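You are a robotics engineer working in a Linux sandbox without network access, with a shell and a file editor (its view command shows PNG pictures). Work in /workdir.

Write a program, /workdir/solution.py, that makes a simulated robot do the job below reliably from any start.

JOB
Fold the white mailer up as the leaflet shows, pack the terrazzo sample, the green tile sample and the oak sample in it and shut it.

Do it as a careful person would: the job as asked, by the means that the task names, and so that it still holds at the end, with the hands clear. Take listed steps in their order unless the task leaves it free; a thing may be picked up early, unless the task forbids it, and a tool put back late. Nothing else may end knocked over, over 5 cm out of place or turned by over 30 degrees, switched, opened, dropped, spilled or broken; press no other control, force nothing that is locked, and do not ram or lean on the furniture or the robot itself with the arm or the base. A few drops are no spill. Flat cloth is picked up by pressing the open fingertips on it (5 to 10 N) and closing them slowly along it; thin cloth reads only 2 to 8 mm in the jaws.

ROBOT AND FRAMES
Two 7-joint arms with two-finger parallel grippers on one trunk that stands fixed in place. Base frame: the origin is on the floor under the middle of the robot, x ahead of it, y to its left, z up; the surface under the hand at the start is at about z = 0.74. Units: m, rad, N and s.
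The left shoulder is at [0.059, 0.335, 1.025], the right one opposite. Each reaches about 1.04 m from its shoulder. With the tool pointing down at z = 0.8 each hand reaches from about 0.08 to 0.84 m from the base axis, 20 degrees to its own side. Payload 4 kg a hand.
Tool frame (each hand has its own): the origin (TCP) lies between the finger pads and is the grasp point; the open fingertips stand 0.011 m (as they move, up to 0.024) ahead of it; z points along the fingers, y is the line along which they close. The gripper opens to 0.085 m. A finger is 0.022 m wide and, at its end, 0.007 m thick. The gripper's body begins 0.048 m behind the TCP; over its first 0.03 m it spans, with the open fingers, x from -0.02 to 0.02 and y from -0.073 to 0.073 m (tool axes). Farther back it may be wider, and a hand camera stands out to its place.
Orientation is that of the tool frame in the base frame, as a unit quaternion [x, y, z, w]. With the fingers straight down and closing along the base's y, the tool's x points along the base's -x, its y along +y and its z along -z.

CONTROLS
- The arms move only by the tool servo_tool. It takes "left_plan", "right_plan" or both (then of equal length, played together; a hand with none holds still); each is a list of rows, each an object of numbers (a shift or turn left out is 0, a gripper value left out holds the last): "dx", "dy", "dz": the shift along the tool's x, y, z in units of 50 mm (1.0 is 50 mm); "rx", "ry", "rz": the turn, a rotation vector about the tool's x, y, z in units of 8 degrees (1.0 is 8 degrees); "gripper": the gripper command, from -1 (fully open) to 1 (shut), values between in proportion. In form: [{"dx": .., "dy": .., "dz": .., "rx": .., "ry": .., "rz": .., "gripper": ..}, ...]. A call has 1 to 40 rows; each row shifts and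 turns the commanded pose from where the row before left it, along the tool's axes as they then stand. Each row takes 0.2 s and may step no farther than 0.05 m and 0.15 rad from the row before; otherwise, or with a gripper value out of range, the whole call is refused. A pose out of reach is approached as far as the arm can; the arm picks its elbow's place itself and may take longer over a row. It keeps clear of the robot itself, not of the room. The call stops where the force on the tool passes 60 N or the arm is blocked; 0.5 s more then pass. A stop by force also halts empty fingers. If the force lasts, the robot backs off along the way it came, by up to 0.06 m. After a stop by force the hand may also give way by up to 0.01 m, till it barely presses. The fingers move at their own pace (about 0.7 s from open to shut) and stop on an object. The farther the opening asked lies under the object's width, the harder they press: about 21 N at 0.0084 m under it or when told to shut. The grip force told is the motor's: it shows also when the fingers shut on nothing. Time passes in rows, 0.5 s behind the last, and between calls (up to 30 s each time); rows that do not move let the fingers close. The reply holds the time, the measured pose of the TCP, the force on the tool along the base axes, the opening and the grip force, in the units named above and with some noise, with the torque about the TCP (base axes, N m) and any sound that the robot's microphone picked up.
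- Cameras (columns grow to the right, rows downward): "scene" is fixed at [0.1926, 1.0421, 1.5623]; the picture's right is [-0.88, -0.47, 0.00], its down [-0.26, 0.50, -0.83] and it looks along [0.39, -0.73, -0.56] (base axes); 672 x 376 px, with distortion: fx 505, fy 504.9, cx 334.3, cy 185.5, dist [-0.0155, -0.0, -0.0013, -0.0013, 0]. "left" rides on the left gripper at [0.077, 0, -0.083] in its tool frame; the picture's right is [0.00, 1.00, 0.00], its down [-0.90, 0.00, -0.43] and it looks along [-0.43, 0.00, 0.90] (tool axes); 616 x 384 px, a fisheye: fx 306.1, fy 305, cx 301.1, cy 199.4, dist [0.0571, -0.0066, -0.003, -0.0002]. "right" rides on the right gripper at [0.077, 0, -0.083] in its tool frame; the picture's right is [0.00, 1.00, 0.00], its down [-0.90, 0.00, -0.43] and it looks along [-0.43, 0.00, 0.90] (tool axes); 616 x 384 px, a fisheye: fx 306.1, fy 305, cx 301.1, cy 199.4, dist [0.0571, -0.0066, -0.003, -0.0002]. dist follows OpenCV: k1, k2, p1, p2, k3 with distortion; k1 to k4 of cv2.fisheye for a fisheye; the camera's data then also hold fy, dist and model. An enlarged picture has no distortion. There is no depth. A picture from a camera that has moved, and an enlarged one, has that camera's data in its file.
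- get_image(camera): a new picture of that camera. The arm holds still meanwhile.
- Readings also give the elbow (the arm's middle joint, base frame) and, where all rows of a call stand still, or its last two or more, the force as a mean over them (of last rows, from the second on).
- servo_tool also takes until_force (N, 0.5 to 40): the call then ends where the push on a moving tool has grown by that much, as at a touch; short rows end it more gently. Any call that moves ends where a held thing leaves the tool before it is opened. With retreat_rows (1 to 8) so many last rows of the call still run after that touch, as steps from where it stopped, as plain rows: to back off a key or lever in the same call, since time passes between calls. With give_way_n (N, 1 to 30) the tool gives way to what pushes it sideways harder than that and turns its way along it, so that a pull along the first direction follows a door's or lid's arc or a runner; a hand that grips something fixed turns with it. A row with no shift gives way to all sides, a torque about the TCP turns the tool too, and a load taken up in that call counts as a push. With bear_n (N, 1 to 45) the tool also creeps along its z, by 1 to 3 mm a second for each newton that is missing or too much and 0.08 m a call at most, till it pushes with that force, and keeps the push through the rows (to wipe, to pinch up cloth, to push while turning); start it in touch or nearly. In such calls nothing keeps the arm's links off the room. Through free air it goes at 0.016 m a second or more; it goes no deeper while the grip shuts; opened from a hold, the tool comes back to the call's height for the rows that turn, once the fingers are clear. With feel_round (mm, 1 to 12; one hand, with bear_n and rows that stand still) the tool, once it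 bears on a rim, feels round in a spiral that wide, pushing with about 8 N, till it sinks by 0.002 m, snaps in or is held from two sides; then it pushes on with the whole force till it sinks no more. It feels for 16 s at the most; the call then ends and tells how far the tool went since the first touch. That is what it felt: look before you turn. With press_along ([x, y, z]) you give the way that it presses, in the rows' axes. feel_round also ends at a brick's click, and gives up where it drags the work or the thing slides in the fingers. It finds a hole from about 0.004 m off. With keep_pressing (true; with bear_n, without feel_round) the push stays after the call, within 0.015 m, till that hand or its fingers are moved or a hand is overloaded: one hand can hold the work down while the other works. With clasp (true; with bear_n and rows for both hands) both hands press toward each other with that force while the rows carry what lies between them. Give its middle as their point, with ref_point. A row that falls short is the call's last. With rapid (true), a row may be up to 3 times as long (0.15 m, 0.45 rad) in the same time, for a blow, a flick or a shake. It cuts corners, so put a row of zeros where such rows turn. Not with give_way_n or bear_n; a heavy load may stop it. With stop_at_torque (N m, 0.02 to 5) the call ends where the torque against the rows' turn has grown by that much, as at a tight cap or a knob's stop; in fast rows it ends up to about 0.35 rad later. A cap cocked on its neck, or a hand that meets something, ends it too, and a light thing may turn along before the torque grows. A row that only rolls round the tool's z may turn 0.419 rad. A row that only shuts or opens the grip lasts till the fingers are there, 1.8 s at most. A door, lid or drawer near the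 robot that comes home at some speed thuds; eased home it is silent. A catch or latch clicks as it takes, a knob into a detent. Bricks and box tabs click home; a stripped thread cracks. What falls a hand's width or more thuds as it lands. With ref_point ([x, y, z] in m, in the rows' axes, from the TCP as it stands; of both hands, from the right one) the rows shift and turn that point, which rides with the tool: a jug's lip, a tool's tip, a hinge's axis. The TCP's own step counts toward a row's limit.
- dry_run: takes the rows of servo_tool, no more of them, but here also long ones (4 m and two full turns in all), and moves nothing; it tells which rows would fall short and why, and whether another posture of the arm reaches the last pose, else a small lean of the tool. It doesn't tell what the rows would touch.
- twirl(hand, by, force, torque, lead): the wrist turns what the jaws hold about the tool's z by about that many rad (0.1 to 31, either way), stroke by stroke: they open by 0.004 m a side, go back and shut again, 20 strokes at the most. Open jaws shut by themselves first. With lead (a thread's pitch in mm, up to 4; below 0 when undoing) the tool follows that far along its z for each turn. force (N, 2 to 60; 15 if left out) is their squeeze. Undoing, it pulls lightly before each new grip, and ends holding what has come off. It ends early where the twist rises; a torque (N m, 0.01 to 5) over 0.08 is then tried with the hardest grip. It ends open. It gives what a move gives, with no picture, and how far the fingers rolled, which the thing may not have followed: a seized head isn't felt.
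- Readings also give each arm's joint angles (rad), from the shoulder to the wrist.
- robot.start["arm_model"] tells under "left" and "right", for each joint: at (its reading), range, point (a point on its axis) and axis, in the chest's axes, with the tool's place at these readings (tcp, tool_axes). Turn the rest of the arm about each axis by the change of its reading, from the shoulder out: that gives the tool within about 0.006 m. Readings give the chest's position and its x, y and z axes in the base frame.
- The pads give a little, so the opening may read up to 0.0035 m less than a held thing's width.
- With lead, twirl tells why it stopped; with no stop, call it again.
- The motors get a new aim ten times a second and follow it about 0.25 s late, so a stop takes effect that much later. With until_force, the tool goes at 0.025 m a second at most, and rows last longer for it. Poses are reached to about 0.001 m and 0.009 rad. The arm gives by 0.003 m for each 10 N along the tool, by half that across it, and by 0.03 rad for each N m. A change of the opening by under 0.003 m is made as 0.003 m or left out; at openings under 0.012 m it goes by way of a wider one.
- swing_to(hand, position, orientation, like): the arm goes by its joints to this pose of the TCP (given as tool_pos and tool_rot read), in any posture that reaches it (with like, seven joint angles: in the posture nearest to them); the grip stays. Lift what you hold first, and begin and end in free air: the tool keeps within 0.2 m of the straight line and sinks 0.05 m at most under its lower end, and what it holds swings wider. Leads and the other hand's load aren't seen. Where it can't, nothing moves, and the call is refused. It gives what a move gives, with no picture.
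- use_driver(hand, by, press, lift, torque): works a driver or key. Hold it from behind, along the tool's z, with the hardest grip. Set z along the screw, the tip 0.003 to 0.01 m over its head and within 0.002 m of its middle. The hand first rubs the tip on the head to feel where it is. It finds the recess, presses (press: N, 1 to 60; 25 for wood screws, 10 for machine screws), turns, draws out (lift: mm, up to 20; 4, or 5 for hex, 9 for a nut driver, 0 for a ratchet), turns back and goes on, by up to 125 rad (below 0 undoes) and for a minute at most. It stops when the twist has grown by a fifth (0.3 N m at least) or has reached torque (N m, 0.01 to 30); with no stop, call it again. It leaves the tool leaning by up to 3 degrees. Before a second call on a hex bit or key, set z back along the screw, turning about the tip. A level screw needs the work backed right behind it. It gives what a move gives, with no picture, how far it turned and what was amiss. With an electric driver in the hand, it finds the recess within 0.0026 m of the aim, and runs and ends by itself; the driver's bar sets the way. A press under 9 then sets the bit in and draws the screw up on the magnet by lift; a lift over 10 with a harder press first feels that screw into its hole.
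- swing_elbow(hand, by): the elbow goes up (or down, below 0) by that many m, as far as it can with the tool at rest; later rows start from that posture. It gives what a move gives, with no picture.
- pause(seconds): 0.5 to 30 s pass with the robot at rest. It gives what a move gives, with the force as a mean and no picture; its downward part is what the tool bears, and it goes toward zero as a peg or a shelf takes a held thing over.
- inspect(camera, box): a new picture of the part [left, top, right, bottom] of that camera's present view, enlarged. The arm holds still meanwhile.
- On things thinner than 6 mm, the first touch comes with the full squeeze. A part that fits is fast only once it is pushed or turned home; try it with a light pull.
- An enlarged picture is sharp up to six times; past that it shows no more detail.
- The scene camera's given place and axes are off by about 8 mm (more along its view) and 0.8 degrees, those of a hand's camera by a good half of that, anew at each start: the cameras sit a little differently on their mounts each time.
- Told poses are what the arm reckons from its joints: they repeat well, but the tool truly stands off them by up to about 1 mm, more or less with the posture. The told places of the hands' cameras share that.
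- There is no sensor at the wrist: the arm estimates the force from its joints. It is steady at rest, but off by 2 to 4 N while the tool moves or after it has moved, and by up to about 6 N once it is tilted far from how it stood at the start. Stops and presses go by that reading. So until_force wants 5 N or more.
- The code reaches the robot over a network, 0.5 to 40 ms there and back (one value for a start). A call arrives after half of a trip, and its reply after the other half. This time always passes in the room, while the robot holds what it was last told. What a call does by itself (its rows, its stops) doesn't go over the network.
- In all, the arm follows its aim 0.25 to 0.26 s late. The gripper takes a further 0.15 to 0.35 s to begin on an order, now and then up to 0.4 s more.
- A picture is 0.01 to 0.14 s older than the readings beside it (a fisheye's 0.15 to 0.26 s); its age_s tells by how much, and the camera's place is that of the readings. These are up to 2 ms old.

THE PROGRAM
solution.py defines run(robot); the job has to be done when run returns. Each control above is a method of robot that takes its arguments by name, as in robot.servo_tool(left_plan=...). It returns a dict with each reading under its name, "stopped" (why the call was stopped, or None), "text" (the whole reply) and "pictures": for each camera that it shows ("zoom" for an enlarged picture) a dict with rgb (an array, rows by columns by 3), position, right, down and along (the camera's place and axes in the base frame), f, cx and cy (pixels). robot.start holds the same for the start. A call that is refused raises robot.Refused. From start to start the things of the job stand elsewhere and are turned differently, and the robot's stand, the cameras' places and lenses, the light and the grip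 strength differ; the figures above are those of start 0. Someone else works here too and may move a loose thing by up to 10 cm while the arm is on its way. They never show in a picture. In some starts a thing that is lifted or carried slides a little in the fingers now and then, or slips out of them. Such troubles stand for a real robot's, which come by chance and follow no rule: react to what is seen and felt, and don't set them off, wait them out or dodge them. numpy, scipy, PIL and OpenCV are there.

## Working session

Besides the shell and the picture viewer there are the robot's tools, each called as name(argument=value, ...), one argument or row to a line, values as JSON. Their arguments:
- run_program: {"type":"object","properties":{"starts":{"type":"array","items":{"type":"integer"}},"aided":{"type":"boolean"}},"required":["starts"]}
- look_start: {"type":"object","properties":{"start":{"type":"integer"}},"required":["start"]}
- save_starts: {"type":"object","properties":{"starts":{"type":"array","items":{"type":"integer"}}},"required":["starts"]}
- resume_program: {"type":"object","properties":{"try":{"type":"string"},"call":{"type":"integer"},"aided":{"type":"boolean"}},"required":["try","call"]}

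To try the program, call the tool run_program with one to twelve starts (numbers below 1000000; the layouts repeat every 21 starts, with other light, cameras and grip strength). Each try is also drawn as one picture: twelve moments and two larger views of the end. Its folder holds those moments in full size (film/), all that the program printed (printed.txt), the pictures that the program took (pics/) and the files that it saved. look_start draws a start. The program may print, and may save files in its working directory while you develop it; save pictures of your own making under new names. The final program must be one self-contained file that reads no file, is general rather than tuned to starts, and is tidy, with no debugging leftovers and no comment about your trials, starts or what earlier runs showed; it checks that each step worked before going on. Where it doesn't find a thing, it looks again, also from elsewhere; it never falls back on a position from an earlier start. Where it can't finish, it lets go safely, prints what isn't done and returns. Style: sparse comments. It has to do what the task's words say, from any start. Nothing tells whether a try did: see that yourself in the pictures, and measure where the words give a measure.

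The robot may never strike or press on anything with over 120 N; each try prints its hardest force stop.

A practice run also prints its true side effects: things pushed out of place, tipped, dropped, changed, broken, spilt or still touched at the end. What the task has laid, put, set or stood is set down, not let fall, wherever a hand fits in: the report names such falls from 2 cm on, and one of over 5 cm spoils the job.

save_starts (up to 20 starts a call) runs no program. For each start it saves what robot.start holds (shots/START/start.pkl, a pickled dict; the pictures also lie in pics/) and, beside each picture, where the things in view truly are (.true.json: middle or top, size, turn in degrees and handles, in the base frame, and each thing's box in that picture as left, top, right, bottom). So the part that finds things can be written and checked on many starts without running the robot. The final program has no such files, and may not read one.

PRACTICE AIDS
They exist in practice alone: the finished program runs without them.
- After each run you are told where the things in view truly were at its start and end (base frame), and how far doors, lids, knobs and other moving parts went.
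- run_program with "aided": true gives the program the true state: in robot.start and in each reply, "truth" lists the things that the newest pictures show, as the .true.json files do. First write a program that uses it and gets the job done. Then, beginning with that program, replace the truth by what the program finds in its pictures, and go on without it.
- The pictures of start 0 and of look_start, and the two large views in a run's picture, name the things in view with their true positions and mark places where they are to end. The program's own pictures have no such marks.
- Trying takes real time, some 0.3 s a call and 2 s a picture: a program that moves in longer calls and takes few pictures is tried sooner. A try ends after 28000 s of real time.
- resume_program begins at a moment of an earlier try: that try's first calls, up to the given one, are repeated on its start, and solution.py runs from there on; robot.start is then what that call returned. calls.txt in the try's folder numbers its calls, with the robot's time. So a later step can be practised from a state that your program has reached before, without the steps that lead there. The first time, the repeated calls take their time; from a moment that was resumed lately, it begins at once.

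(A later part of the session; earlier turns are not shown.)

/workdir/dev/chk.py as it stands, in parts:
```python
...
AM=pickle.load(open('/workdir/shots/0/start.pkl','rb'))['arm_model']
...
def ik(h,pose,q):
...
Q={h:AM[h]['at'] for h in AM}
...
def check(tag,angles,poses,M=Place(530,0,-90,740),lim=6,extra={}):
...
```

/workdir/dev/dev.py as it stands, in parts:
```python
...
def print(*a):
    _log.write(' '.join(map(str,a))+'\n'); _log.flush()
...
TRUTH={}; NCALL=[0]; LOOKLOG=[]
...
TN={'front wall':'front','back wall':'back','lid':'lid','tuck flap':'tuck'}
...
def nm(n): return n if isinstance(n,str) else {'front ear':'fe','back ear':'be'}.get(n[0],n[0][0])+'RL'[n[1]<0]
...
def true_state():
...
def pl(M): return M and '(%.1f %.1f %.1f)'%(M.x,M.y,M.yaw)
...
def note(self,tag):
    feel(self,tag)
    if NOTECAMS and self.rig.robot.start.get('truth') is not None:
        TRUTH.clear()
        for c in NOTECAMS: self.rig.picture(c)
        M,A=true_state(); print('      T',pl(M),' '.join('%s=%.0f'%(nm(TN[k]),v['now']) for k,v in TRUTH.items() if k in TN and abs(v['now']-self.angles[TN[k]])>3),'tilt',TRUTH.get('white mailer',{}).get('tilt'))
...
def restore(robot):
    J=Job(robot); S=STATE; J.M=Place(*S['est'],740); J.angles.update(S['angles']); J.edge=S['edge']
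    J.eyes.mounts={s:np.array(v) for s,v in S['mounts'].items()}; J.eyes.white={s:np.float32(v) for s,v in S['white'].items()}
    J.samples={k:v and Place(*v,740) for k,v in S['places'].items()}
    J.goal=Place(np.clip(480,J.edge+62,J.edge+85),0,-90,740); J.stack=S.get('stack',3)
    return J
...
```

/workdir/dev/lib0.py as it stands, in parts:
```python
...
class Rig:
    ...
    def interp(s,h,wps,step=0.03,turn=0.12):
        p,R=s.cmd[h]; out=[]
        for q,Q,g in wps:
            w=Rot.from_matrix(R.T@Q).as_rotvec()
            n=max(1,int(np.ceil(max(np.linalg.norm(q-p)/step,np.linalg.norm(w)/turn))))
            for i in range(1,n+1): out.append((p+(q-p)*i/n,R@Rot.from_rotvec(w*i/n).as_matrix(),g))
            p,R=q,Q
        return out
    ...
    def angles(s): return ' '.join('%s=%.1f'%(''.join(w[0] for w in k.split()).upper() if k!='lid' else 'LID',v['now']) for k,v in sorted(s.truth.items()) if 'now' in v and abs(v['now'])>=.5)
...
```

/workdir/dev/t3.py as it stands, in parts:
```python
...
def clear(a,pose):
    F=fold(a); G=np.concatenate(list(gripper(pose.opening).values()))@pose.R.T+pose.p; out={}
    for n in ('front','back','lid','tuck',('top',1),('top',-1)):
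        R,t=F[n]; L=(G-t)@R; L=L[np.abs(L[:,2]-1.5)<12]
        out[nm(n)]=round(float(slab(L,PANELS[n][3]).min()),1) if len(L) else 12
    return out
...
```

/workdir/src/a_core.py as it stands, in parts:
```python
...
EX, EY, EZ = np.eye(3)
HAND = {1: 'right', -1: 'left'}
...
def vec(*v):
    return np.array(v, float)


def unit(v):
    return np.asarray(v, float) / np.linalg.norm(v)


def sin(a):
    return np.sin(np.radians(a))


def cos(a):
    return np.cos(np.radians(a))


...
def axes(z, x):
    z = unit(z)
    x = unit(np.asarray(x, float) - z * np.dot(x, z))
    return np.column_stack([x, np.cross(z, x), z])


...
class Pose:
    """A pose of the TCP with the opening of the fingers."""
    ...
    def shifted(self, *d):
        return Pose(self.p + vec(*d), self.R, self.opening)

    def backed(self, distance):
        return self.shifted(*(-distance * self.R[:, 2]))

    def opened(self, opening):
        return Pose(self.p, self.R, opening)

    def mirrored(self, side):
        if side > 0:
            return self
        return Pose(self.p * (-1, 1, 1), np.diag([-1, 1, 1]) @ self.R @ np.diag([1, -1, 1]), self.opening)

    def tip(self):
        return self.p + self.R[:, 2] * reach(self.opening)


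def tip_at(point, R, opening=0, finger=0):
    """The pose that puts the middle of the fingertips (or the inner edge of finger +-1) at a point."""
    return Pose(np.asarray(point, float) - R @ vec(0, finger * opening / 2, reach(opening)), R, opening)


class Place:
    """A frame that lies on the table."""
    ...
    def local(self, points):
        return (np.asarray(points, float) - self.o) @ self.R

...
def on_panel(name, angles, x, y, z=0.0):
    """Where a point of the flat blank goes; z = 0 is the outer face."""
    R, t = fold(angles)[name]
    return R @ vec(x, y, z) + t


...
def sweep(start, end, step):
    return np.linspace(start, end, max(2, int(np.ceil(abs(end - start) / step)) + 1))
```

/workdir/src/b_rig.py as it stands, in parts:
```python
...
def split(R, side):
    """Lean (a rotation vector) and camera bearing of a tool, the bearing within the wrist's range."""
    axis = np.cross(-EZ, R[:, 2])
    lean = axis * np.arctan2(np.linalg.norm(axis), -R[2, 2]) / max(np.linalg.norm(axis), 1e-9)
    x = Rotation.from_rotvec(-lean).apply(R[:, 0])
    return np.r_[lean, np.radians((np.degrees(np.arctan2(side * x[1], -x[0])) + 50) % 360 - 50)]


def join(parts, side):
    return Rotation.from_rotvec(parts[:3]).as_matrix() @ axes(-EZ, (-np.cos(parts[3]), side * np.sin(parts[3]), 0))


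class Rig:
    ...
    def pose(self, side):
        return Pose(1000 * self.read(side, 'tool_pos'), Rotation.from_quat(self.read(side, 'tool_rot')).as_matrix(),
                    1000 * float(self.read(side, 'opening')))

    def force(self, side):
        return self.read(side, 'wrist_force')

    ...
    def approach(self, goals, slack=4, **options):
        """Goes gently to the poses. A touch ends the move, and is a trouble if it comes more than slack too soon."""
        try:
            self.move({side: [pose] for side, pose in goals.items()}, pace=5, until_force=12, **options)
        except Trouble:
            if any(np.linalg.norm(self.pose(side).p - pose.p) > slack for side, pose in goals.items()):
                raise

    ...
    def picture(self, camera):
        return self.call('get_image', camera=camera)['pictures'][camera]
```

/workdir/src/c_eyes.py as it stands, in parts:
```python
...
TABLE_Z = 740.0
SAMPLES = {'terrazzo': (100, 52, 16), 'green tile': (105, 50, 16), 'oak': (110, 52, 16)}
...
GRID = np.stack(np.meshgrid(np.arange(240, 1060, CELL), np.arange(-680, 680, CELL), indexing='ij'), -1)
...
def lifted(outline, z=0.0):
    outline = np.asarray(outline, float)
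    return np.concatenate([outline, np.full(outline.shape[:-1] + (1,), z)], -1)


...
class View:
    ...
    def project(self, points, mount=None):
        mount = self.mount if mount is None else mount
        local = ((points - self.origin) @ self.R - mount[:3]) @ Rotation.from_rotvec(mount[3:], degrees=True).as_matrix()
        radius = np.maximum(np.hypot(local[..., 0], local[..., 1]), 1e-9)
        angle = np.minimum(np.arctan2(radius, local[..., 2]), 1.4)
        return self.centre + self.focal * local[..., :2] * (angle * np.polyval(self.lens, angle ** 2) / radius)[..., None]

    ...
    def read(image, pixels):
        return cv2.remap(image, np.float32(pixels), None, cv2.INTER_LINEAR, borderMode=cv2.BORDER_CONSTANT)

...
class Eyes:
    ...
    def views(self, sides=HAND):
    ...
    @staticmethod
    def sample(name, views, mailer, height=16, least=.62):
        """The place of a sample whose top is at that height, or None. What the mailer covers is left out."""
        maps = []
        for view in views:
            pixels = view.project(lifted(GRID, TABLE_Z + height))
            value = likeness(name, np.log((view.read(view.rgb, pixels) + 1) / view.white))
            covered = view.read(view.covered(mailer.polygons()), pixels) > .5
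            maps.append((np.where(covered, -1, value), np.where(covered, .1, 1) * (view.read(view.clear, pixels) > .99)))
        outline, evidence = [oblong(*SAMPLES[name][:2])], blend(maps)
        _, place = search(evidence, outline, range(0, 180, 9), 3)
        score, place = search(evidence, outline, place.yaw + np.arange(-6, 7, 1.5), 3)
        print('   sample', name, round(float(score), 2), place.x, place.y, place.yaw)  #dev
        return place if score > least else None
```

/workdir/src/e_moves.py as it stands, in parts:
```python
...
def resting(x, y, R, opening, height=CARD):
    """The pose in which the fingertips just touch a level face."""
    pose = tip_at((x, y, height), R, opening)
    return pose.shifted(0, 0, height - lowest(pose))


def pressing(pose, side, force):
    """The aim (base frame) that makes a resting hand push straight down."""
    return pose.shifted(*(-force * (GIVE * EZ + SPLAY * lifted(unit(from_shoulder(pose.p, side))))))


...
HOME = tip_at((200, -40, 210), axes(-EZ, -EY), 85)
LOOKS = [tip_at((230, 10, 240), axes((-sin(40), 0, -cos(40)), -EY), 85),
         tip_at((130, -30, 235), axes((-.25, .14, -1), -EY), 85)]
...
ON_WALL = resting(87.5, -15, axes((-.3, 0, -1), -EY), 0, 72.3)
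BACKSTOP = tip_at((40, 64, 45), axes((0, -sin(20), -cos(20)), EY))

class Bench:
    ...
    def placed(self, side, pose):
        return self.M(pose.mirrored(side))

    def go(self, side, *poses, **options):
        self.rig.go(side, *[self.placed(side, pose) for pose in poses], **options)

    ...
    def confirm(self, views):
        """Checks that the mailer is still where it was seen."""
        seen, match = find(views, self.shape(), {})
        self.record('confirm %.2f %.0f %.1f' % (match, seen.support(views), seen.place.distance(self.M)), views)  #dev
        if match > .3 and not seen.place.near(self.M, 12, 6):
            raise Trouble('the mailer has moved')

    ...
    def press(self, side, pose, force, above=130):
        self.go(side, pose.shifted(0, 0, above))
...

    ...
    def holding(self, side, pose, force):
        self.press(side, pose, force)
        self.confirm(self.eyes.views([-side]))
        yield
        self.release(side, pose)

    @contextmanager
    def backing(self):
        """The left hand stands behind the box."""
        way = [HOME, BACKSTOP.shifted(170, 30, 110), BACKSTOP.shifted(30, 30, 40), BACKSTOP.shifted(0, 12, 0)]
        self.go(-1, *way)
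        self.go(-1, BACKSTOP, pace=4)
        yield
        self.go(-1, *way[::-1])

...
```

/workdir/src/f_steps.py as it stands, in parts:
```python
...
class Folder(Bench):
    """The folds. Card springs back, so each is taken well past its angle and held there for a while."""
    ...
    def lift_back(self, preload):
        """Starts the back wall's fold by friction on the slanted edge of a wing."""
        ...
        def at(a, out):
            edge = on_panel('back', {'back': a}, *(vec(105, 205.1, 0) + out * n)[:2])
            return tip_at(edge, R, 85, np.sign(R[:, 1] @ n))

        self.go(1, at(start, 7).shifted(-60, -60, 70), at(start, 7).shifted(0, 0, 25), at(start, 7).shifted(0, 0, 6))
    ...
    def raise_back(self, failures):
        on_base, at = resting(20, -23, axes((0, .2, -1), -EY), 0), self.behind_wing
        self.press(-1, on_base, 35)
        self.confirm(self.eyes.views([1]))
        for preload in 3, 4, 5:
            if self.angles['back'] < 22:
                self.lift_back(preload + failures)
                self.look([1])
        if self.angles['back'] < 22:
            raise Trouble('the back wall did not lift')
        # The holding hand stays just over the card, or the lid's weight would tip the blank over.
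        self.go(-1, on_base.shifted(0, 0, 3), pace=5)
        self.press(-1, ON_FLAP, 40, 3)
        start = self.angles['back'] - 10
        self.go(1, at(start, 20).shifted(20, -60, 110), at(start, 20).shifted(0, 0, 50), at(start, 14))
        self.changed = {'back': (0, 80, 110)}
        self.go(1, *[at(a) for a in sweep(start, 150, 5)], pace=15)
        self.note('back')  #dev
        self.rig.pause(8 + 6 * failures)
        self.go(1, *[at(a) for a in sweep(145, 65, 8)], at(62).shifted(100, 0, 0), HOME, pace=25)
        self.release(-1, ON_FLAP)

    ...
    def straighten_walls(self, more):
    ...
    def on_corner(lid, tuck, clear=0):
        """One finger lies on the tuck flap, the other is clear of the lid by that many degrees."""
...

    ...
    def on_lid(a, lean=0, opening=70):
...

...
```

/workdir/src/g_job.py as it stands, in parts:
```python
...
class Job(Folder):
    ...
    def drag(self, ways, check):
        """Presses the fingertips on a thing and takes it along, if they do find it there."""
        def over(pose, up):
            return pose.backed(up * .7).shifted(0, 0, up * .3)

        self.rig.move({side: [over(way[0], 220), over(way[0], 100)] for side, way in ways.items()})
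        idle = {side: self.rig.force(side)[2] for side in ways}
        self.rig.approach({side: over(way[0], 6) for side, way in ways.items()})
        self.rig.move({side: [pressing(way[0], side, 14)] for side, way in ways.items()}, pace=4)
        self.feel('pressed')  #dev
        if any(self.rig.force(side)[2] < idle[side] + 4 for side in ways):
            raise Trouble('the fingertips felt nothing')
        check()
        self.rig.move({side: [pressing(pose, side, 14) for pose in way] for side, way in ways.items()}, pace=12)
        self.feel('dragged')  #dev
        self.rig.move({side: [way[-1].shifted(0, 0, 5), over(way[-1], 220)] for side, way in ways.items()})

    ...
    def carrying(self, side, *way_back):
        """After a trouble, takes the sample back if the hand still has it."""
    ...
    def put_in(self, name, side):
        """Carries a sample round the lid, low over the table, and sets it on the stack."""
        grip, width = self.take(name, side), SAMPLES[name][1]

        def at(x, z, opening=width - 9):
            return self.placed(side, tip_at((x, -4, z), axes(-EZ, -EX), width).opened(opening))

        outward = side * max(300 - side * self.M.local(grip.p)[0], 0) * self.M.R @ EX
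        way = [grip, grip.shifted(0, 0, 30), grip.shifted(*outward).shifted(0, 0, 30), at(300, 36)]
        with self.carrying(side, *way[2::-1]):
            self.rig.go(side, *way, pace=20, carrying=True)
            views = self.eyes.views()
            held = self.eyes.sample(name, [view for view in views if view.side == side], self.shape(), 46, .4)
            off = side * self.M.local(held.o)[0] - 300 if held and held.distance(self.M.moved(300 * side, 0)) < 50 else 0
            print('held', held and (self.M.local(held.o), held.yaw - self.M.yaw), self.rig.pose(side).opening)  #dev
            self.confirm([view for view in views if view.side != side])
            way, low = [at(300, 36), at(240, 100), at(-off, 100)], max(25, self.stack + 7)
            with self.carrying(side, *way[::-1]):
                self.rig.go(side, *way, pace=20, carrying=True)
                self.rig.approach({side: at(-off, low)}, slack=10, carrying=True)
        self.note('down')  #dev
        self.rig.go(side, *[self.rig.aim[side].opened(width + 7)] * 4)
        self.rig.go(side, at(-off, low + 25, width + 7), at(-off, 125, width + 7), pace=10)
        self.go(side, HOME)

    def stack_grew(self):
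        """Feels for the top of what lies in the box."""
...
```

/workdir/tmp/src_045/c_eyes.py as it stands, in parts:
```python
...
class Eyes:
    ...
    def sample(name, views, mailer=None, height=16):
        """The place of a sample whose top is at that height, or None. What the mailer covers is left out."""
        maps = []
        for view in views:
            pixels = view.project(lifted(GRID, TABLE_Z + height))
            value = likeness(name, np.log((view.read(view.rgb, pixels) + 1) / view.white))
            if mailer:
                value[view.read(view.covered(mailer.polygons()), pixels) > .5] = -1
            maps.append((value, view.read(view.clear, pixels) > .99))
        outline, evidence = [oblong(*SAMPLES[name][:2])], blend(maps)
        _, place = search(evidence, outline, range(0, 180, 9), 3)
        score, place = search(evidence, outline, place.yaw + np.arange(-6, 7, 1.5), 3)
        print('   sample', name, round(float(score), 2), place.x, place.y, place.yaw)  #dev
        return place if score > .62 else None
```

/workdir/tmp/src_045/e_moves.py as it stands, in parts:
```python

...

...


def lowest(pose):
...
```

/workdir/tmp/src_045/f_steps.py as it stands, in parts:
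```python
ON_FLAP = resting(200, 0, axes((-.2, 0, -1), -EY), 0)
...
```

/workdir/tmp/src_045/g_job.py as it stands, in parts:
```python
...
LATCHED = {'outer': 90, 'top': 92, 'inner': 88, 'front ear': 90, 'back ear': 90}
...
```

```bash
cd /workdir && python3 - <<'P'
def sub(f,a,b,n=1):
    s=open(f).read(); assert s.count(a)>=1,(f,a); open(f,'w').write(s.replace(a,b,n))
sub('src/g_job.py','''        idle = {side: self.rig.force(side)[2] for side in ways}
''','')
sub('src/g_job.py','''        if any(self.rig.force(side)[2] < idle[side] + 4 for side in ways):''','''        if any(self.rig.pose(side).p[2] < self.rig.aim[side].p[2] + 4 for side in ways):''')
s=open('src/g_job.py').read()
a=s.index("            views = self.eyes.views()\n            held"); b=s.index("        self.go(side, HOME)\n\n    def stack_grew")
s=s[:a]+'''            self.confirm(self.eyes.views([-side]))
            way, low = [at(300, 36), at(240, 100), at(0, 100)], max(25, self.stack + 7)
            with self.carrying(side, *way[::-1]):
                self.rig.go(side, *way, pace=20, carrying=True)
                self.rig.approach({side: at(0, low)}, slack=10, carrying=True)
        self.note('down')  #dev
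        self.rig.go(side, *[self.rig.aim[side].opened(width + 7)] * 4)
        self.rig.go(side, at(0, low + 25, width + 7), at(0, 125, width + 7), pace=10)
'''+s[b:]
open('src/g_job.py','w').write(s)
sub('src/c_eyes.py','''    def sample(name, views, mailer, height=16, least=.62):
        """The place of a sample whose top is at that height, or None. What the mailer covers is left out."""''','''    def sample(name, views, mailer):
        """The place of a sample on the table, or None. What the mailer covers is left out."""''')
sub('src/c_eyes.py','pixels = view.project(lifted(GRID, TABLE_Z + height))\n            value','pixels = view.project(lifted(GRID, TABLE_Z + SAMPLES[name][2]))\n            value')
sub('src/c_eyes.py','return place if score > least else None','return place if score > .62 else None')
sub('src/e_moves.py','BACKSTOP = tip_at((40, 64, 45), axes((0, -sin(20), -cos(20)), EY))','BACKSTOP = tip_at((25, 64, 35), axes((-.72, -.33, -.6), EY))')
sub('src/e_moves.py','way = [HOME, BACKSTOP.shifted(170, 30, 110), BACKSTOP.shifted(30, 30, 40), BACKSTOP.shifted(0, 12, 0)]','way = [HOME, BACKSTOP.shifted(170, 30, 110), BACKSTOP.shifted(90, 30, 20), BACKSTOP.shifted(0, 12, 0)]')
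P
cat > tmp/u.py <<'P'
import sys; sys.path.insert(0,'dev')
from chk import *
import chk
A={'front':89,'back':90,'lid':23,'tuck':49,**{(p,s):a for p,a in {**LATCHED,'wing':84}.items() for s in HAND}}
old=tip_at((40, 64, 45), axes((0, -sin(20), -cos(20)), EY))
for M in (Place(480,0,-93,740),Place(515,0,-86,740)):
  for nm_,B in (('old',old),('new',BACKSTOP)):
    chk.Q.update({h:AM[h]['at'] for h in AM})
    for t in np.linspace(0,1,8):
        a,b=split(M(HOME.mirrored(-1)).R,-1),split(M(B.mirrored(-1)).R,-1); P=M(B.shifted(170,30,110).mirrored(-1)); chk.Q['left']=ik('left',Pose(P.p,join(a+(b-a)*t,-1),0),chk.Q['left'])[0]
    if nm_=='new' and M.x<500:
        for d in ((170,30,110),(90,30,20),(45,21,10),(0,12,0)): check('way',A,{-1:B.shifted(*d).mirrored(-1)},M)
    for t,P in (('back',Folder.on_corner(23,49,12).backed(70)),('sq',Folder.on_corner(46,126)),('lid',Folder.on_lid(70)),('look',LOOKS[1])):
        check(nm_+' '+t,A if t in('back','look') else {**A,'lid':46 if t=='sq' else 70,'tuck':120},{1:P,-1:B.mirrored(-1)},M,lim=4)
P
python3 tmp/u.py | cut -c1-170; grep -n "LOOK" runs/046_start12/log.txt | head -2 | cut -c1-60; grep "LOOK" runs/046_start0/log.txt | sed -n 21p | cut -c1-100; sed -n '105,110p' runs/046_start12/calls.txt | cut -c1-100
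```

```text
old back r[j4 52 j6 96 j7 38] l[j4 46 j6 88 j7 -34] pad+1/back 0.6 pad-1/back 0.6 hands 28 arm -15
old sq r[j4 90 j6 56 j7 18] pad+1/lid 0.2 pad-1/tuck -1.5 l[j4 46 j6 88 j7 -34] pad+1/back 0.6 pad-1/back 0.6 hands 26 arm 74
old lid r[j4 91 j6 57 j7 18] pad+1/lid 0.0 l[j4 46 j6 88 j7 -34] pad+1/back 0.6 pad-1/back 0.6 hands 34 arm 83
old look r[j4 106 j6 48 j7 135] l[j4 46 j6 88 j7 -34] pad+1/back 0.6 pad-1/back 0.6 hands 140 arm 181
way l[j4 53 j6 92 j7 14]
way l[j4 57 j6 78 j7 15]
way l[j4 60 j6 73 j7 14]
way l[j4 62 j6 68 j7 13]
new back r[j4 52 j6 96 j7 38] l[j4 66 j6 66 j7 13] pad+1/back 0.5 pad-1/back 0.5 hands 116 arm 187
new sq r[j4 90 j6 56 j7 18] pad+1/lid 0.2 pad-1/tuck -1.5 l[j4 66 j6 66 j7 13] pad+1/back 0.5 pad-1/back 0.5 hands 66 arm 201
new lid r[j4 91 j6 57 j7 18] pad+1/lid 0.0 l[j4 66 j6 66 j7 13] pad+1/back 0.5 pad-1/back 0.5 hands 72 arm 210
new look r[j4 106 j6 48 j7 135] l[j4 66 j6 66 j7 13] pad+1/back 0.5 pad-1/back 0.5 hands 202 arm 349
old back r[j4 39 j6 104 j7 48] l[j4 38 j6 91 j7 -37] pad+1/back 0.6 pad-1/back 0.6 hands 28 arm -11
old sq r[j4 84 j6 59 j7 29] pad+1/lid 0.2 pad-1/tuck -1.5 l[j4 38 j6 91 j7 -37] pad+1/back 0.6 pad-1/back 0.6 hands 26 arm 71
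old lid r[j4 85 j6 60 j7 29] pad+1/lid 0.0 l[j4 38 j6 91 j7 -37] pad+1/back 0.6 pad-1/back 0.6 hands 34 arm 88
old look r[j4 96 j6 54 j7 141] l[j4 38 j6 91 j7 -37] pad+1/back 0.6 pad-1/back 0.6 hands 140 arm 182
new back r[j4 39 j6 104 j7 48] l[j4 66 j6 63 j7 12] pad+1/back 0.5 pad-1/back 0.5 hands 116 arm 192
new sq r[j4 84 j6 59 j7 29] pad+1/lid 0.2 pad-1/tuck -1.5 l[j4 66 j6 63 j7 12] pad+1/back 0.5 pad-1/back 0.5 hands 66 arm 204
new lid r[j4 85 j6 60 j7 29] pad+1/lid 0.0 l[j4 66 j6 63 j7 12] pad+1/back 0.5 pad-1/back 0.5 hands 72 arm 212
new look r[j4 96 j6 54 j7 141] l[j4 66 j6 63 j7 12] pad+1/back 0.5 pad-1/back 0.5 hands 202 arm 351
50:#107 225s LOOK 0.92 (476.0 -1.8 -90.9) err [1.4 0.2 0. ] 
55:#127 278s LOOK 0.69 (475.9 -2.2 -90.9) err [ 1.3  0.2 -0.
#672 1377s LOOK 0.34 (489.7 0.4 -92.4) err [ 1.1  0.4 -0.2] f=90 b=91 lid=23 tuck=-2 fe=90/90 be=90/
105 225.4 s pause
106 225.4 s get_image
107 225.4 s get_image
108 231.0 s servo_tool
109 232.9 s servo_tool
110 238.4 s servo_tool
```

```bash
cd /workdir && cat > dev/x2.py <<'P'

def main(robot):
    J=restore(robot); rig=J.rig
    J.press(-1,resting(20, -23, axes((0, .2, -1), -EY), 0),35)
    n=unit((20.5, 59.5, 0)); R = axes(-EZ * cos(6) - n * sin(6), np.cross(n, EZ)); f=np.sign(R[:, 1] @ n)
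    def at(a,out,dz=0): return tip_at(on_panel('back', {'back': a}, *(vec(105, 205.1, 0) + out * n)[:2])+(0,0,dz), R, 85, f)
    def show(t):
        P=rig.pose(1); A=rig.aim[1]; tip=lambda P: J.M.local(P.tip()+f*P.opening/2*P.R[:,1]); d=tip(P)-tip(A); F=J.M.R.T@rig.force(1)
        TRUTH.clear(); rig.picture('scene'); M,_=true_state()
        print(t,'dev n %.1f z %.1f o %.1f Fn %.1f Fz %.1f'%(d@n,d[2],P.opening,F@n,F[2]),pl(M),' '.join('%s=%.1f'%(nm(TN[k]),v['now']) for k,v in TRUTH.items() if k in TN and TN[k] in('back','lid',('wing',1))))
    J.go(1, at(0, 7).shifted(-60, -60, 70), at(0, 7).shifted(0, 0, 25))
    for pre,dz in ((3,0),(5,0),(7,0),(5,-1),(7,-1),(9,-1),(12,-1)):
        J.go(1,at(0,7,6)); J.go(1,at(0,7,dz),pace=3); show('down')
        J.go(1,at(0,-pre,dz),pace=3); show('pre %d %d'%(pre,dz))
        J.go(1,*[at(a,-pre,dz) for a in (3,6,9,12)],pace=10); show('   12')
        J.go(1,*[at(a,-pre,dz) for a in (9,6,3,0)],at(0,7,0),pace=10)
    J.go(1,at(0,7,6)); J.go(1,at(0,7,-1),at(0,-8,-1),pace=3)
    for lo,hi in ((3,21),(24,42),(45,66),(69,108)):
        J.go(1,*[at(a,np.interp(a,[36,65],[-8,-2]),-1) for a in sweep(lo,hi,3)],pace=10); show('full %d'%hi)
P
dev/b x2.py 108 046_start12
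```

```text
(no output)
```

resume_program(
  try="runs/046_start12",
  call=108,
  aided=true,
)

```text
start 12: the program ran to its end; ended at 307 s after 70 calls; force stops 0; side effects: sample box is still touched; sample box right dust is still touched; picture: runs/047_start12/film.png
truly, at the start (base frame, m): white mailer middle [0.55, -0.085, 0.741], turned -114.0 degrees; terrazzo sample middle [0.724, -0.338, 0.748], turned 150.0 degrees; white mailer inside top [0.553, -0.087, 0.743], turned -114.0 degrees; green tile sample middle [0.762, -0.489, 0.748], turned 96.0 degrees; oak sample middle [0.692, 0.194, 0.748], turned -74.0 degrees; white mailer left front ear middle [0.519, 0.052, 0.741], turned to -0.0 degrees (shut 90.0, open 0.0); white mailer left wall top middle [0.618, 0.066, 0.741], turned to -0.0 degrees (shut 90.0, open 0.0); white mailer left outer wall middle [0.602, 0.031, 0.741], turned to -0.0 degrees (shut 90.0, open 0.0); white mailer left inner wall middle [0.633, 0.1, 0.741], turned to -0.0 degrees (shut 90.0, open 0.0); white mailer front wall middle [0.471, -0.05, 0.741], turned to 0.0 degrees (shut 90.0, open 0.0); white mailer left back ear middle [0.673, -0.017, 0.741], turned to 0.0 degrees (shut 90.0, open 0.0); white mailer right inner wall middle [0.466, -0.27, 0.741], turned to -0.0 degrees (shut 90.0, open 0.0); white mailer right wall top middle [0.482, -0.237, 0.741], turned to -0.0 degrees (shut 90.0, open 0.0); white mailer right outer wall middle [0.497, -0.202, 0.741], turned to -0.0 degrees (shut 90.0, open 0.0); white mailer back wall middle [0.628, -0.121, 0.741], turned to -0.0 degrees (shut 90.0, open 0.0); white mailer right front ear middle [0.426, -0.153, 0.741], turned to -0.0 degrees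 (shut 90.0, open 0.0)
truly, at the end (base frame, m): white mailer middle [0.473, -0.003, 0.741], turned -92.0 degrees; terrazzo sample middle [0.724, -0.338, 0.748], turned 150.0 degrees; white mailer inside top [0.477, -0.004, 0.743], turned -92.0 degrees; green tile sample middle [0.695, -0.476, 0.748], turned 95.0 degrees; oak sample middle [0.696, 0.229, 0.748], turned -74.0 degrees; white mailer front wall middle [0.419, -0.002, 0.776], turned to 84.7 degrees (shut 90.0, open 0.0); white mailer right lid wing middle [0.489, -0.111, 0.854], turned to 5.0 degrees (shut 90.0, open 0.0); white mailer back wall middle [0.519, -0.005, 0.776], turned to 99.8 degrees (shut 90.0, open 0.0); white mailer left front ear middle [0.417, 0.111, 0.774], turned to -12.8 degrees (shut 90.0, open 0.0); white mailer tuck flap middle [0.465, -0.003, 0.931], turned to 0.0 degrees (shut 90.0, open 0.0); white mailer lid middle [0.494, -0.004, 0.856], turned to 12.0 degrees (shut 90.0, open 0.0); white mailer left outer wall middle [0.477, 0.124, 0.742], turned to 0.0 degrees (shut 90.0, open 0.0); white mailer left back ear middle [0.523, 0.108, 0.774], turned to 0.0 degrees (shut 90.0, open 0.0); white mailer left lid wing middle [0.498, 0.103, 0.855], turned to 0.0 degrees (shut 90.0, open 0.0); white mailer right front ear middle [0.41, -0.113, 0.774], turned to -12.8 degrees (shut 90.0, open 0.0); white mailer left wall top middle [0.479, 0.162, 0.742], turned to 0.0 degrees (shut 90.0, open 0.0)
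truly, parts that move: white mailer left front ear turns from 90 (shut) to 0 (open) degrees: -0 at the start, -27.9 to -0 on the way, -12.8 at the end; white mailer left wall top turns from 90 (shut) to 0 (open) degrees: -0 at the start, -0 to -0 on the way, 0 at the end; white mailer left outer wall turns from 90 (shut) to 0 (open) degrees: -0 at the start, -0 to -0 on the way, 0 at the end; white mailer left inner wall turns from 90 (shut) to 0 (open) degrees: -0 at the start, -0 to -0 on the way, 0 at the end; white mailer front wall turns from 90 (shut) to 0 (open) degrees: 0 at the start, 0 to 147 on the way, 84.7 at the end; white mailer left back ear turns from 90 (shut) to 0 (open) degrees: 0 at the start, 0 to 0 on the way, 0 at the end; white mailer right inner wall turns from 90 (shut) to 0 (open) degrees: -0 at the start, -0 to -0 on the way, 0 at the end; white mailer right wall top turns from 90 (shut) to 0 (open) degrees: -0 at the start, -0 to -0 on the way, 0 at the end
```

```bash
cd /workdir && dev/l
```

```text
down dev n 1.2 z 0.9 o 84.7 Fn -1.3 Fz 0.8 (474.6 -2.1 -91.0) wR=0.0 lid=-0.0 back=-0.0
pre 3 0 dev n 1.5 z 1.5 o 85.1 Fn 0.6 Fz 2.4 (474.7 -2.1 -91.3) wR=-0.0 lid=-0.0 back=0.0
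   12 dev n 0.3 z 0.2 o 84.7 Fn 0.1 Fz -0.5 (474.7 -2.1 -91.3) wR=-0.0 lid=-0.0 back=0.0
down dev n 0.7 z -0.2 o 84.7 Fn -1.3 Fz -0.2 (475.1 -2.3 -90.9) wR=-0.0 lid=-0.0 back=0.0
pre 5 0 dev n 4.5 z 1.1 o 85.1 Fn 4.0 Fz -0.2 (475.4 -2.3 -90.8) wR=0.1 lid=0.1 back=0.5
   12 dev n 3.9 z 1.0 o 85.1 Fn 2.9 Fz 0.1 (475.1 -2.3 -90.9) wR=2.9 lid=5.9 back=8.3
down dev n 0.6 z -0.1 o 85.1 Fn 0.1 Fz 0.6 (475.4 -2.3 -90.8) wR=-0.5 lid=0.5 back=0.1
pre 7 0 dev n 6.4 z 2.4 o 85.1 Fn 7.4 Fz 0.4 (475.4 -2.3 -90.8) wR=-0.3 lid=0.5 back=1.1
   12 dev n 5.7 z 2.3 o 85.8 Fn 6.4 Fz 0.3 (474.8 -2.6 -91.0) wR=3.8 lid=7.1 back=8.1
down dev n 0.7 z 1.0 o 85.1 Fn -0.6 Fz 0.6 (474.8 -2.6 -91.0) wR=-0.7 lid=0.7 back=0.1
pre 5 -1 dev n 4.7 z 0.6 o 85.1 Fn 6.3 Fz -1.0 (474.8 -2.6 -91.0) wR=-0.7 lid=0.7 back=0.2
   12 dev n 4.1 z 0.6 o 85.1 Fn 6.1 Fz -0.2 (474.7 -2.8 -91.3) wR=2.8 lid=6.3 back=8.0
down dev n 0.3 z 1.0 o 85.1 Fn -0.7 Fz 1.9 (474.7 -2.8 -91.3) wR=-0.7 lid=0.6 back=0.1
pre 7 -1 dev n 6.7 z 1.5 o 85.8 Fn 8.9 Fz -0.9 (474.7 -2.8 -91.3) wR=-0.7 lid=0.6 back=0.4
   12 dev n 5.8 z 2.5 o 85.8 Fn 8.3 Fz 0.4 (474.7 -2.8 -91.3) wR=3.7 lid=7.4 back=7.8
down dev n 0.4 z 0.7 o 85.1 Fn -0.1 Fz 2.4 (474.7 -3.1 -91.3) wR=-0.6 lid=0.5 back=0.2
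pre 9 -1 dev n 8.2 z 2.3 o 85.8 Fn 11.0 Fz 0.1 (474.7 -3.1 -91.3) wR=-0.5 lid=0.5 back=0.6
   12 dev n 7.3 z 2.3 o 85.8 Fn 10.0 Fz 0.0 (474.4 -3.1 -91.4) wR=4.3 lid=7.6 back=7.3
down dev n 0.3 z 0.8 o 85.1 Fn 0.6 Fz 1.2 (474.4 -3.1 -91.4) wR=-0.3 lid=0.6 back=-0.0
pre 12 -1 dev n 9.9 z 3.3 o 85.8 Fn 13.3 Fz -0.5 (473.3 -3.3 -91.7) wR=-0.1 lid=0.6 back=0.8
   12 dev n 8.9 z 3.1 o 85.8 Fn 10.8 Fz 1.4 (473.3 -3.3 -91.7) wR=4.8 lid=8.3 back=6.9
full 21 dev n 4.8 z 1.2 o 85.1 Fn 7.6 Fz 1.6 (473.3 -3.3 -91.7) wR=3.4 lid=11.6 back=13.0
full 42 dev n 3.7 z 2.7 o 85.8 Fn 6.6 Fz 2.6 (473.3 -3.3 -91.7) wR=4.1 lid=15.0 back=31.0
full 66 dev n 1.6 z 2.1 o 85.1 Fn 3.7 Fz 3.5 (473.3 -3.3 -91.7) wR=4.1 back=54.8 lid=13.2
full 108 dev n 0.1 z 2.8 o 85.8 Fn 0.5 Fz 6.9 (473.3 -3.3 -91.7) wR=5.0 back=99.8 lid=12.0
```

```bash
cd /workdir && python3 - <<'P'
def sub(f,a,b,n=1):
    s=open(f).read(); assert s.count(a)>=1,(f,a); open(f,'w').write(s.replace(a,b,n))
sub('src/f_steps.py','''            return tip_at(edge, R, 85, np.sign(R[:, 1] @ n))
''','''            return tip_at(edge + min(out, 0) * .22 * EZ, R, 85, np.sign(R[:, 1] @ n))
''')
sub('src/f_steps.py','''        for preload in 3, 4, 5:
            if self.angles['back'] < 22:
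                self.lift_back(preload + failures)''','''        for preload in 7, 9, 11:
            if self.angles['back'] < 22:
                self.lift_back(preload)''')
P
cat > dev/x2.py <<'P'

def main(robot):
    self=restore(robot); rig=self.rig; side=1
    self.press(-1,ON_FLAP,40); self.straighten_walls(0)
    R = axes((0, sin(24), -cos(24)), -EY)
    def at(x, z, opening=60): return tip_at((x, 18, z), R, opening, -np.sign(R[0, 1]))
    def astride(z, opening, x=90): return tip_at((x, 18, z), R, opening)
    self.go(side, at(235, 190), at(235, 64))
    self.go(side, at(200, 59), at(160, 82), at(125, 102), at(100, 112), at(75, 112), at(55, 99), at(46, 82), pace=12)
    self.go(side, at(44, 66, 55), at(47, 52, 52), at(52, 40, 46), pace=6)
    self.go(side, *[astride(np.interp(w, [12, 43], [26, 39]), w, 96 - w / 2) for w in sweep(43, 12.5, 3.2)], pace=3)
    self.note('26')
    for opening,force in ((12.5,12),(12.5,22),(10.5,22),(10.5,32),(10.5,42),(10.5,50),(9.5,22),(9.5,36),(9.5,50),(0,50)):
        P=pressing(self.placed(side, astride(12, opening)), side, force)
        rig.go(side,P.opened(rig.aim[side].opening),pace=3)
        if opening!=rig.aim[side].opening: rig.go(side,*[P]*8)
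        self.note('o%.1f F%d got %.1f g%.0f'%(opening,force,rig.pose(side).opening,rig.read(side,'grip_force')))
        if rig.clicks: break
P
dev/b x2.py 314 046_start3; sed -n '312,316p' runs/046_start3/calls.txt | cut -c1-100
```

```text
312 681.2 s get_image
313 681.3 s get_image
314 685.6 s servo_tool
315 687.2 s servo_tool
316 692.7 s servo_tool
```

resume_program(
  try="runs/046_start3",
  call=314,
  aided=true,
)

```text
start 3: the program ran to its end; ended at 753 s after 49 calls; force stops 0; side effects: sample box right side is still touched; sample box right roll is still touched; sample box right inner is still touched; sample box left inner is still touched; picture: runs/048_start3/film.png
truly, at the start (base frame, m): white mailer middle [0.577, 0.04, 0.741], turned -116.0 degrees; terrazzo sample middle [0.769, -0.22, 0.748], turned 0.0 degrees; white mailer inside top [0.58, 0.039, 0.743], turned -116.0 degrees; green tile sample middle [0.825, -0.393, 0.748], turned 148.0 degrees; oak sample middle [0.848, 0.221, 0.748], turned 109.0 degrees; white mailer left front ear middle [0.551, 0.179, 0.741], turned to -0.0 degrees (shut 90.0, open 0.0); white mailer front wall middle [0.5, 0.079, 0.741], turned to 0.0 degrees (shut 90.0, open 0.0); white mailer left outer wall middle [0.634, 0.155, 0.741], turned to -0.0 degrees (shut 90.0, open 0.0); white mailer left wall top middle [0.65, 0.189, 0.741], turned to -0.0 degrees (shut 90.0, open 0.0); white mailer left inner wall middle [0.667, 0.222, 0.741], turned to -0.0 degrees (shut 90.0, open 0.0); white mailer right inner wall middle [0.486, -0.141, 0.741], turned to -0.0 degrees (shut 90.0, open 0.0); white mailer right wall top middle [0.503, -0.108, 0.741], turned to -0.0 degrees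 (shut 90.0, open 0.0); white mailer left back ear middle [0.702, 0.104, 0.741], turned to 0.0 degrees (shut 90.0, open 0.0); white mailer right front ear middle [0.451, -0.023, 0.741], turned to -0.0 degrees (shut 90.0, open 0.0); white mailer back wall middle [0.654, 0.002, 0.741], turned to -0.0 degrees (shut 90.0, open 0.0); white mailer right outer wall middle [0.519, -0.074, 0.741], turned to -0.0 degrees (shut 90.0, open 0.0)
truly, at the end (base frame, m): white mailer middle [0.507, 0.008, 0.744], turned -92.0 degrees; terrazzo sample middle [0.74, -0.241, 0.748], turned 0.0 degrees; white mailer inside top [0.511, 0.008, 0.745], turned -92.0 degrees; green tile sample middle [0.737, -0.393, 0.748], turned 148.0 degrees; oak sample middle [0.729, 0.243, 0.748], turned 105.0 degrees; white mailer right outer wall middle [0.503, -0.086, 0.776], turned to 90.0 degrees (shut 90.0, open 0.0); white mailer right inner wall middle [0.504, -0.08, 0.779], turned to 107.6 degrees (shut 90.0, open 0.0); white mailer right back ear middle [0.536, -0.084, 0.777], turned to 89.5 degrees (shut 90.0, open 0.0); white mailer left inner wall middle [0.514, 0.21, 0.741], turned to 1.9 degrees (shut 90.0, open 0.0); white mailer right wall top middle [0.504, -0.084, 0.812], turned to 72.6 degrees (shut 90.0, open 0.0); white mailer right front ear middle [0.472, -0.082, 0.776], turned to 89.5 degrees (shut 90.0, open 0.0); white mailer left wall top middle [0.513, 0.173, 0.742], turned to 1.5 degrees (shut 90.0, open 0.0); white mailer left outer wall middle [0.511, 0.136, 0.744], turned to -4.7 degrees (shut 90.0, open 0.0); white mailer back wall middle [0.562, 0.005, 0.778], turned to 84.0 degrees (shut 90.0, open 0.0); white mailer right lid wing middle [0.563, -0.104, 0.859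], turned to 1.4 degrees (shut 90.0, open 0.0); white mailer front wall middle [0.453, 0.009, 0.778], turned to 85.8 degrees (shut 90.0, open 0.0)
truly, parts that move: white mailer left front ear turns from 90 (shut) to 0 (open) degrees: -0 at the start, -23.5 to 148.9 on the way, 88.2 at the end; white mailer front wall turns from 90 (shut) to 0 (open) degrees: 0 at the start, 0 to 145 on the way, 85.8 at the end; white mailer left outer wall turns from 90 (shut) to 0 (open) degrees: -0 at the start, -4.7 to 0.3 on the way, -4.7 at the end; white mailer left wall top turns from 90 (shut) to 0 (open) degrees: -0 at the start, -0.4 to 1.5 on the way, 1.5 at the end; white mailer left inner wall turns from 90 (shut) to 0 (open) degrees: -0 at the start, -0 to 1.9 on the way, 1.9 at the end; white mailer right inner wall turns from 90 (shut) to 0 (open) degrees: -0 at the start, -0 to 126.1 on the way, 107.6 at the end; white mailer right wall top turns from 90 (shut) to 0 (open) degrees: -0 at the start, -0.3 to 72.6 on the way, 72.6 at the end; white mailer left back ear turns from 90 (shut) to 0 (open) degrees: 0 at the start, -13.2 to 143.1 on the way, 84 at the end
```

```bash
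cd /workdir && dev/l | sed 's/ | l .*//; s/ j\[[^]]*\]//g'
```

```text
#328 734s 26 | r [89.9 20.1 31.1] o14 F[ 1 -2 10]
      T (506.6 7.6 -92.0) iR=126 oR=90 tR=48 beR=90 back=84 front=86 tilt 0
#331 736s o12.5 F12 got 13.6 g3 | r [90.  19.5 13. ] o14 F[ 2 -1 14]
      T (506.6 7.6 -92.0) oR=90 iR=122 beR=90 tR=54 back=84 front=86 tilt 0
#334 737s o12.5 F22 got 13.3 g3 | r [89.9 19.4 11.2] o13 F[ 2  0 21]
      T (506.6 7.6 -92.0) oR=90 iR=107 beR=89 tR=70 back=84 front=86 tilt 0
#338 740s o10.5 F22 got 12.9 g10 | r [90.1 19.3 11.1] o13 F[ 2  0 23]
      T (506.6 7.6 -92.0) oR=90 iR=107 beR=89 tR=70 back=84 front=86 tilt 0
#341 741s o10.5 F32 got 12.9 g9 | r [90.2 19.3 11.1] o13 F[ 3  2 32]
      T (506.6 7.6 -92.0) oR=90 iR=107 beR=89 tR=70 back=84 front=86 tilt 0
#344 742s o10.5 F42 got 12.9 g9 | r [90.3 19.5 10.9] o13 F[ 4  1 43]
      T (506.6 7.6 -92.0) oR=90 iR=107 beR=89 tR=70 back=84 front=86 tilt 1
#347 743s o10.5 F50 got 12.9 g9 | r [90.2 19.5 10.8] o13 F[ 6  1 51]
      T (506.6 7.6 -92.0) oR=90 iR=107 beR=89 tR=70 back=84 front=86 tilt 1
#351 748s o9.5 F22 got 11.6 g8 | r [91.5 19.5 11.2] o12 F[ 2  1 24]
      T (506.6 7.6 -92.0) oR=90 iR=108 beR=90 tR=70 back=84 front=86 tilt 1
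#354 749s o9.5 F36 got 11.2 g8 | r [91.5 19.5 11.1] o11 F[ 4  1 36]
      T (506.6 7.6 -92.0) oR=90 iR=108 beR=90 tR=70 oL=-2 back=84 front=86 tilt 1
#357 750s o9.5 F50 got 11.2 g8 | r [91.4 19.5 10.9] o11 F[ 6  2 52]
      T (506.6 7.6 -92.0) oR=90 iR=108 beR=90 tR=70 oL=-2 back=84 front=86 tilt 1
#361 753s o0.0 F50 got 9.5 g44 | r [92.  19.3 10.7] o10 F[ 8  1 53]
      T (506.6 8.0 -92.2) oR=90 iR=108 beR=90 tR=73 oL=-5 back=84 front=86 tilt 1
```

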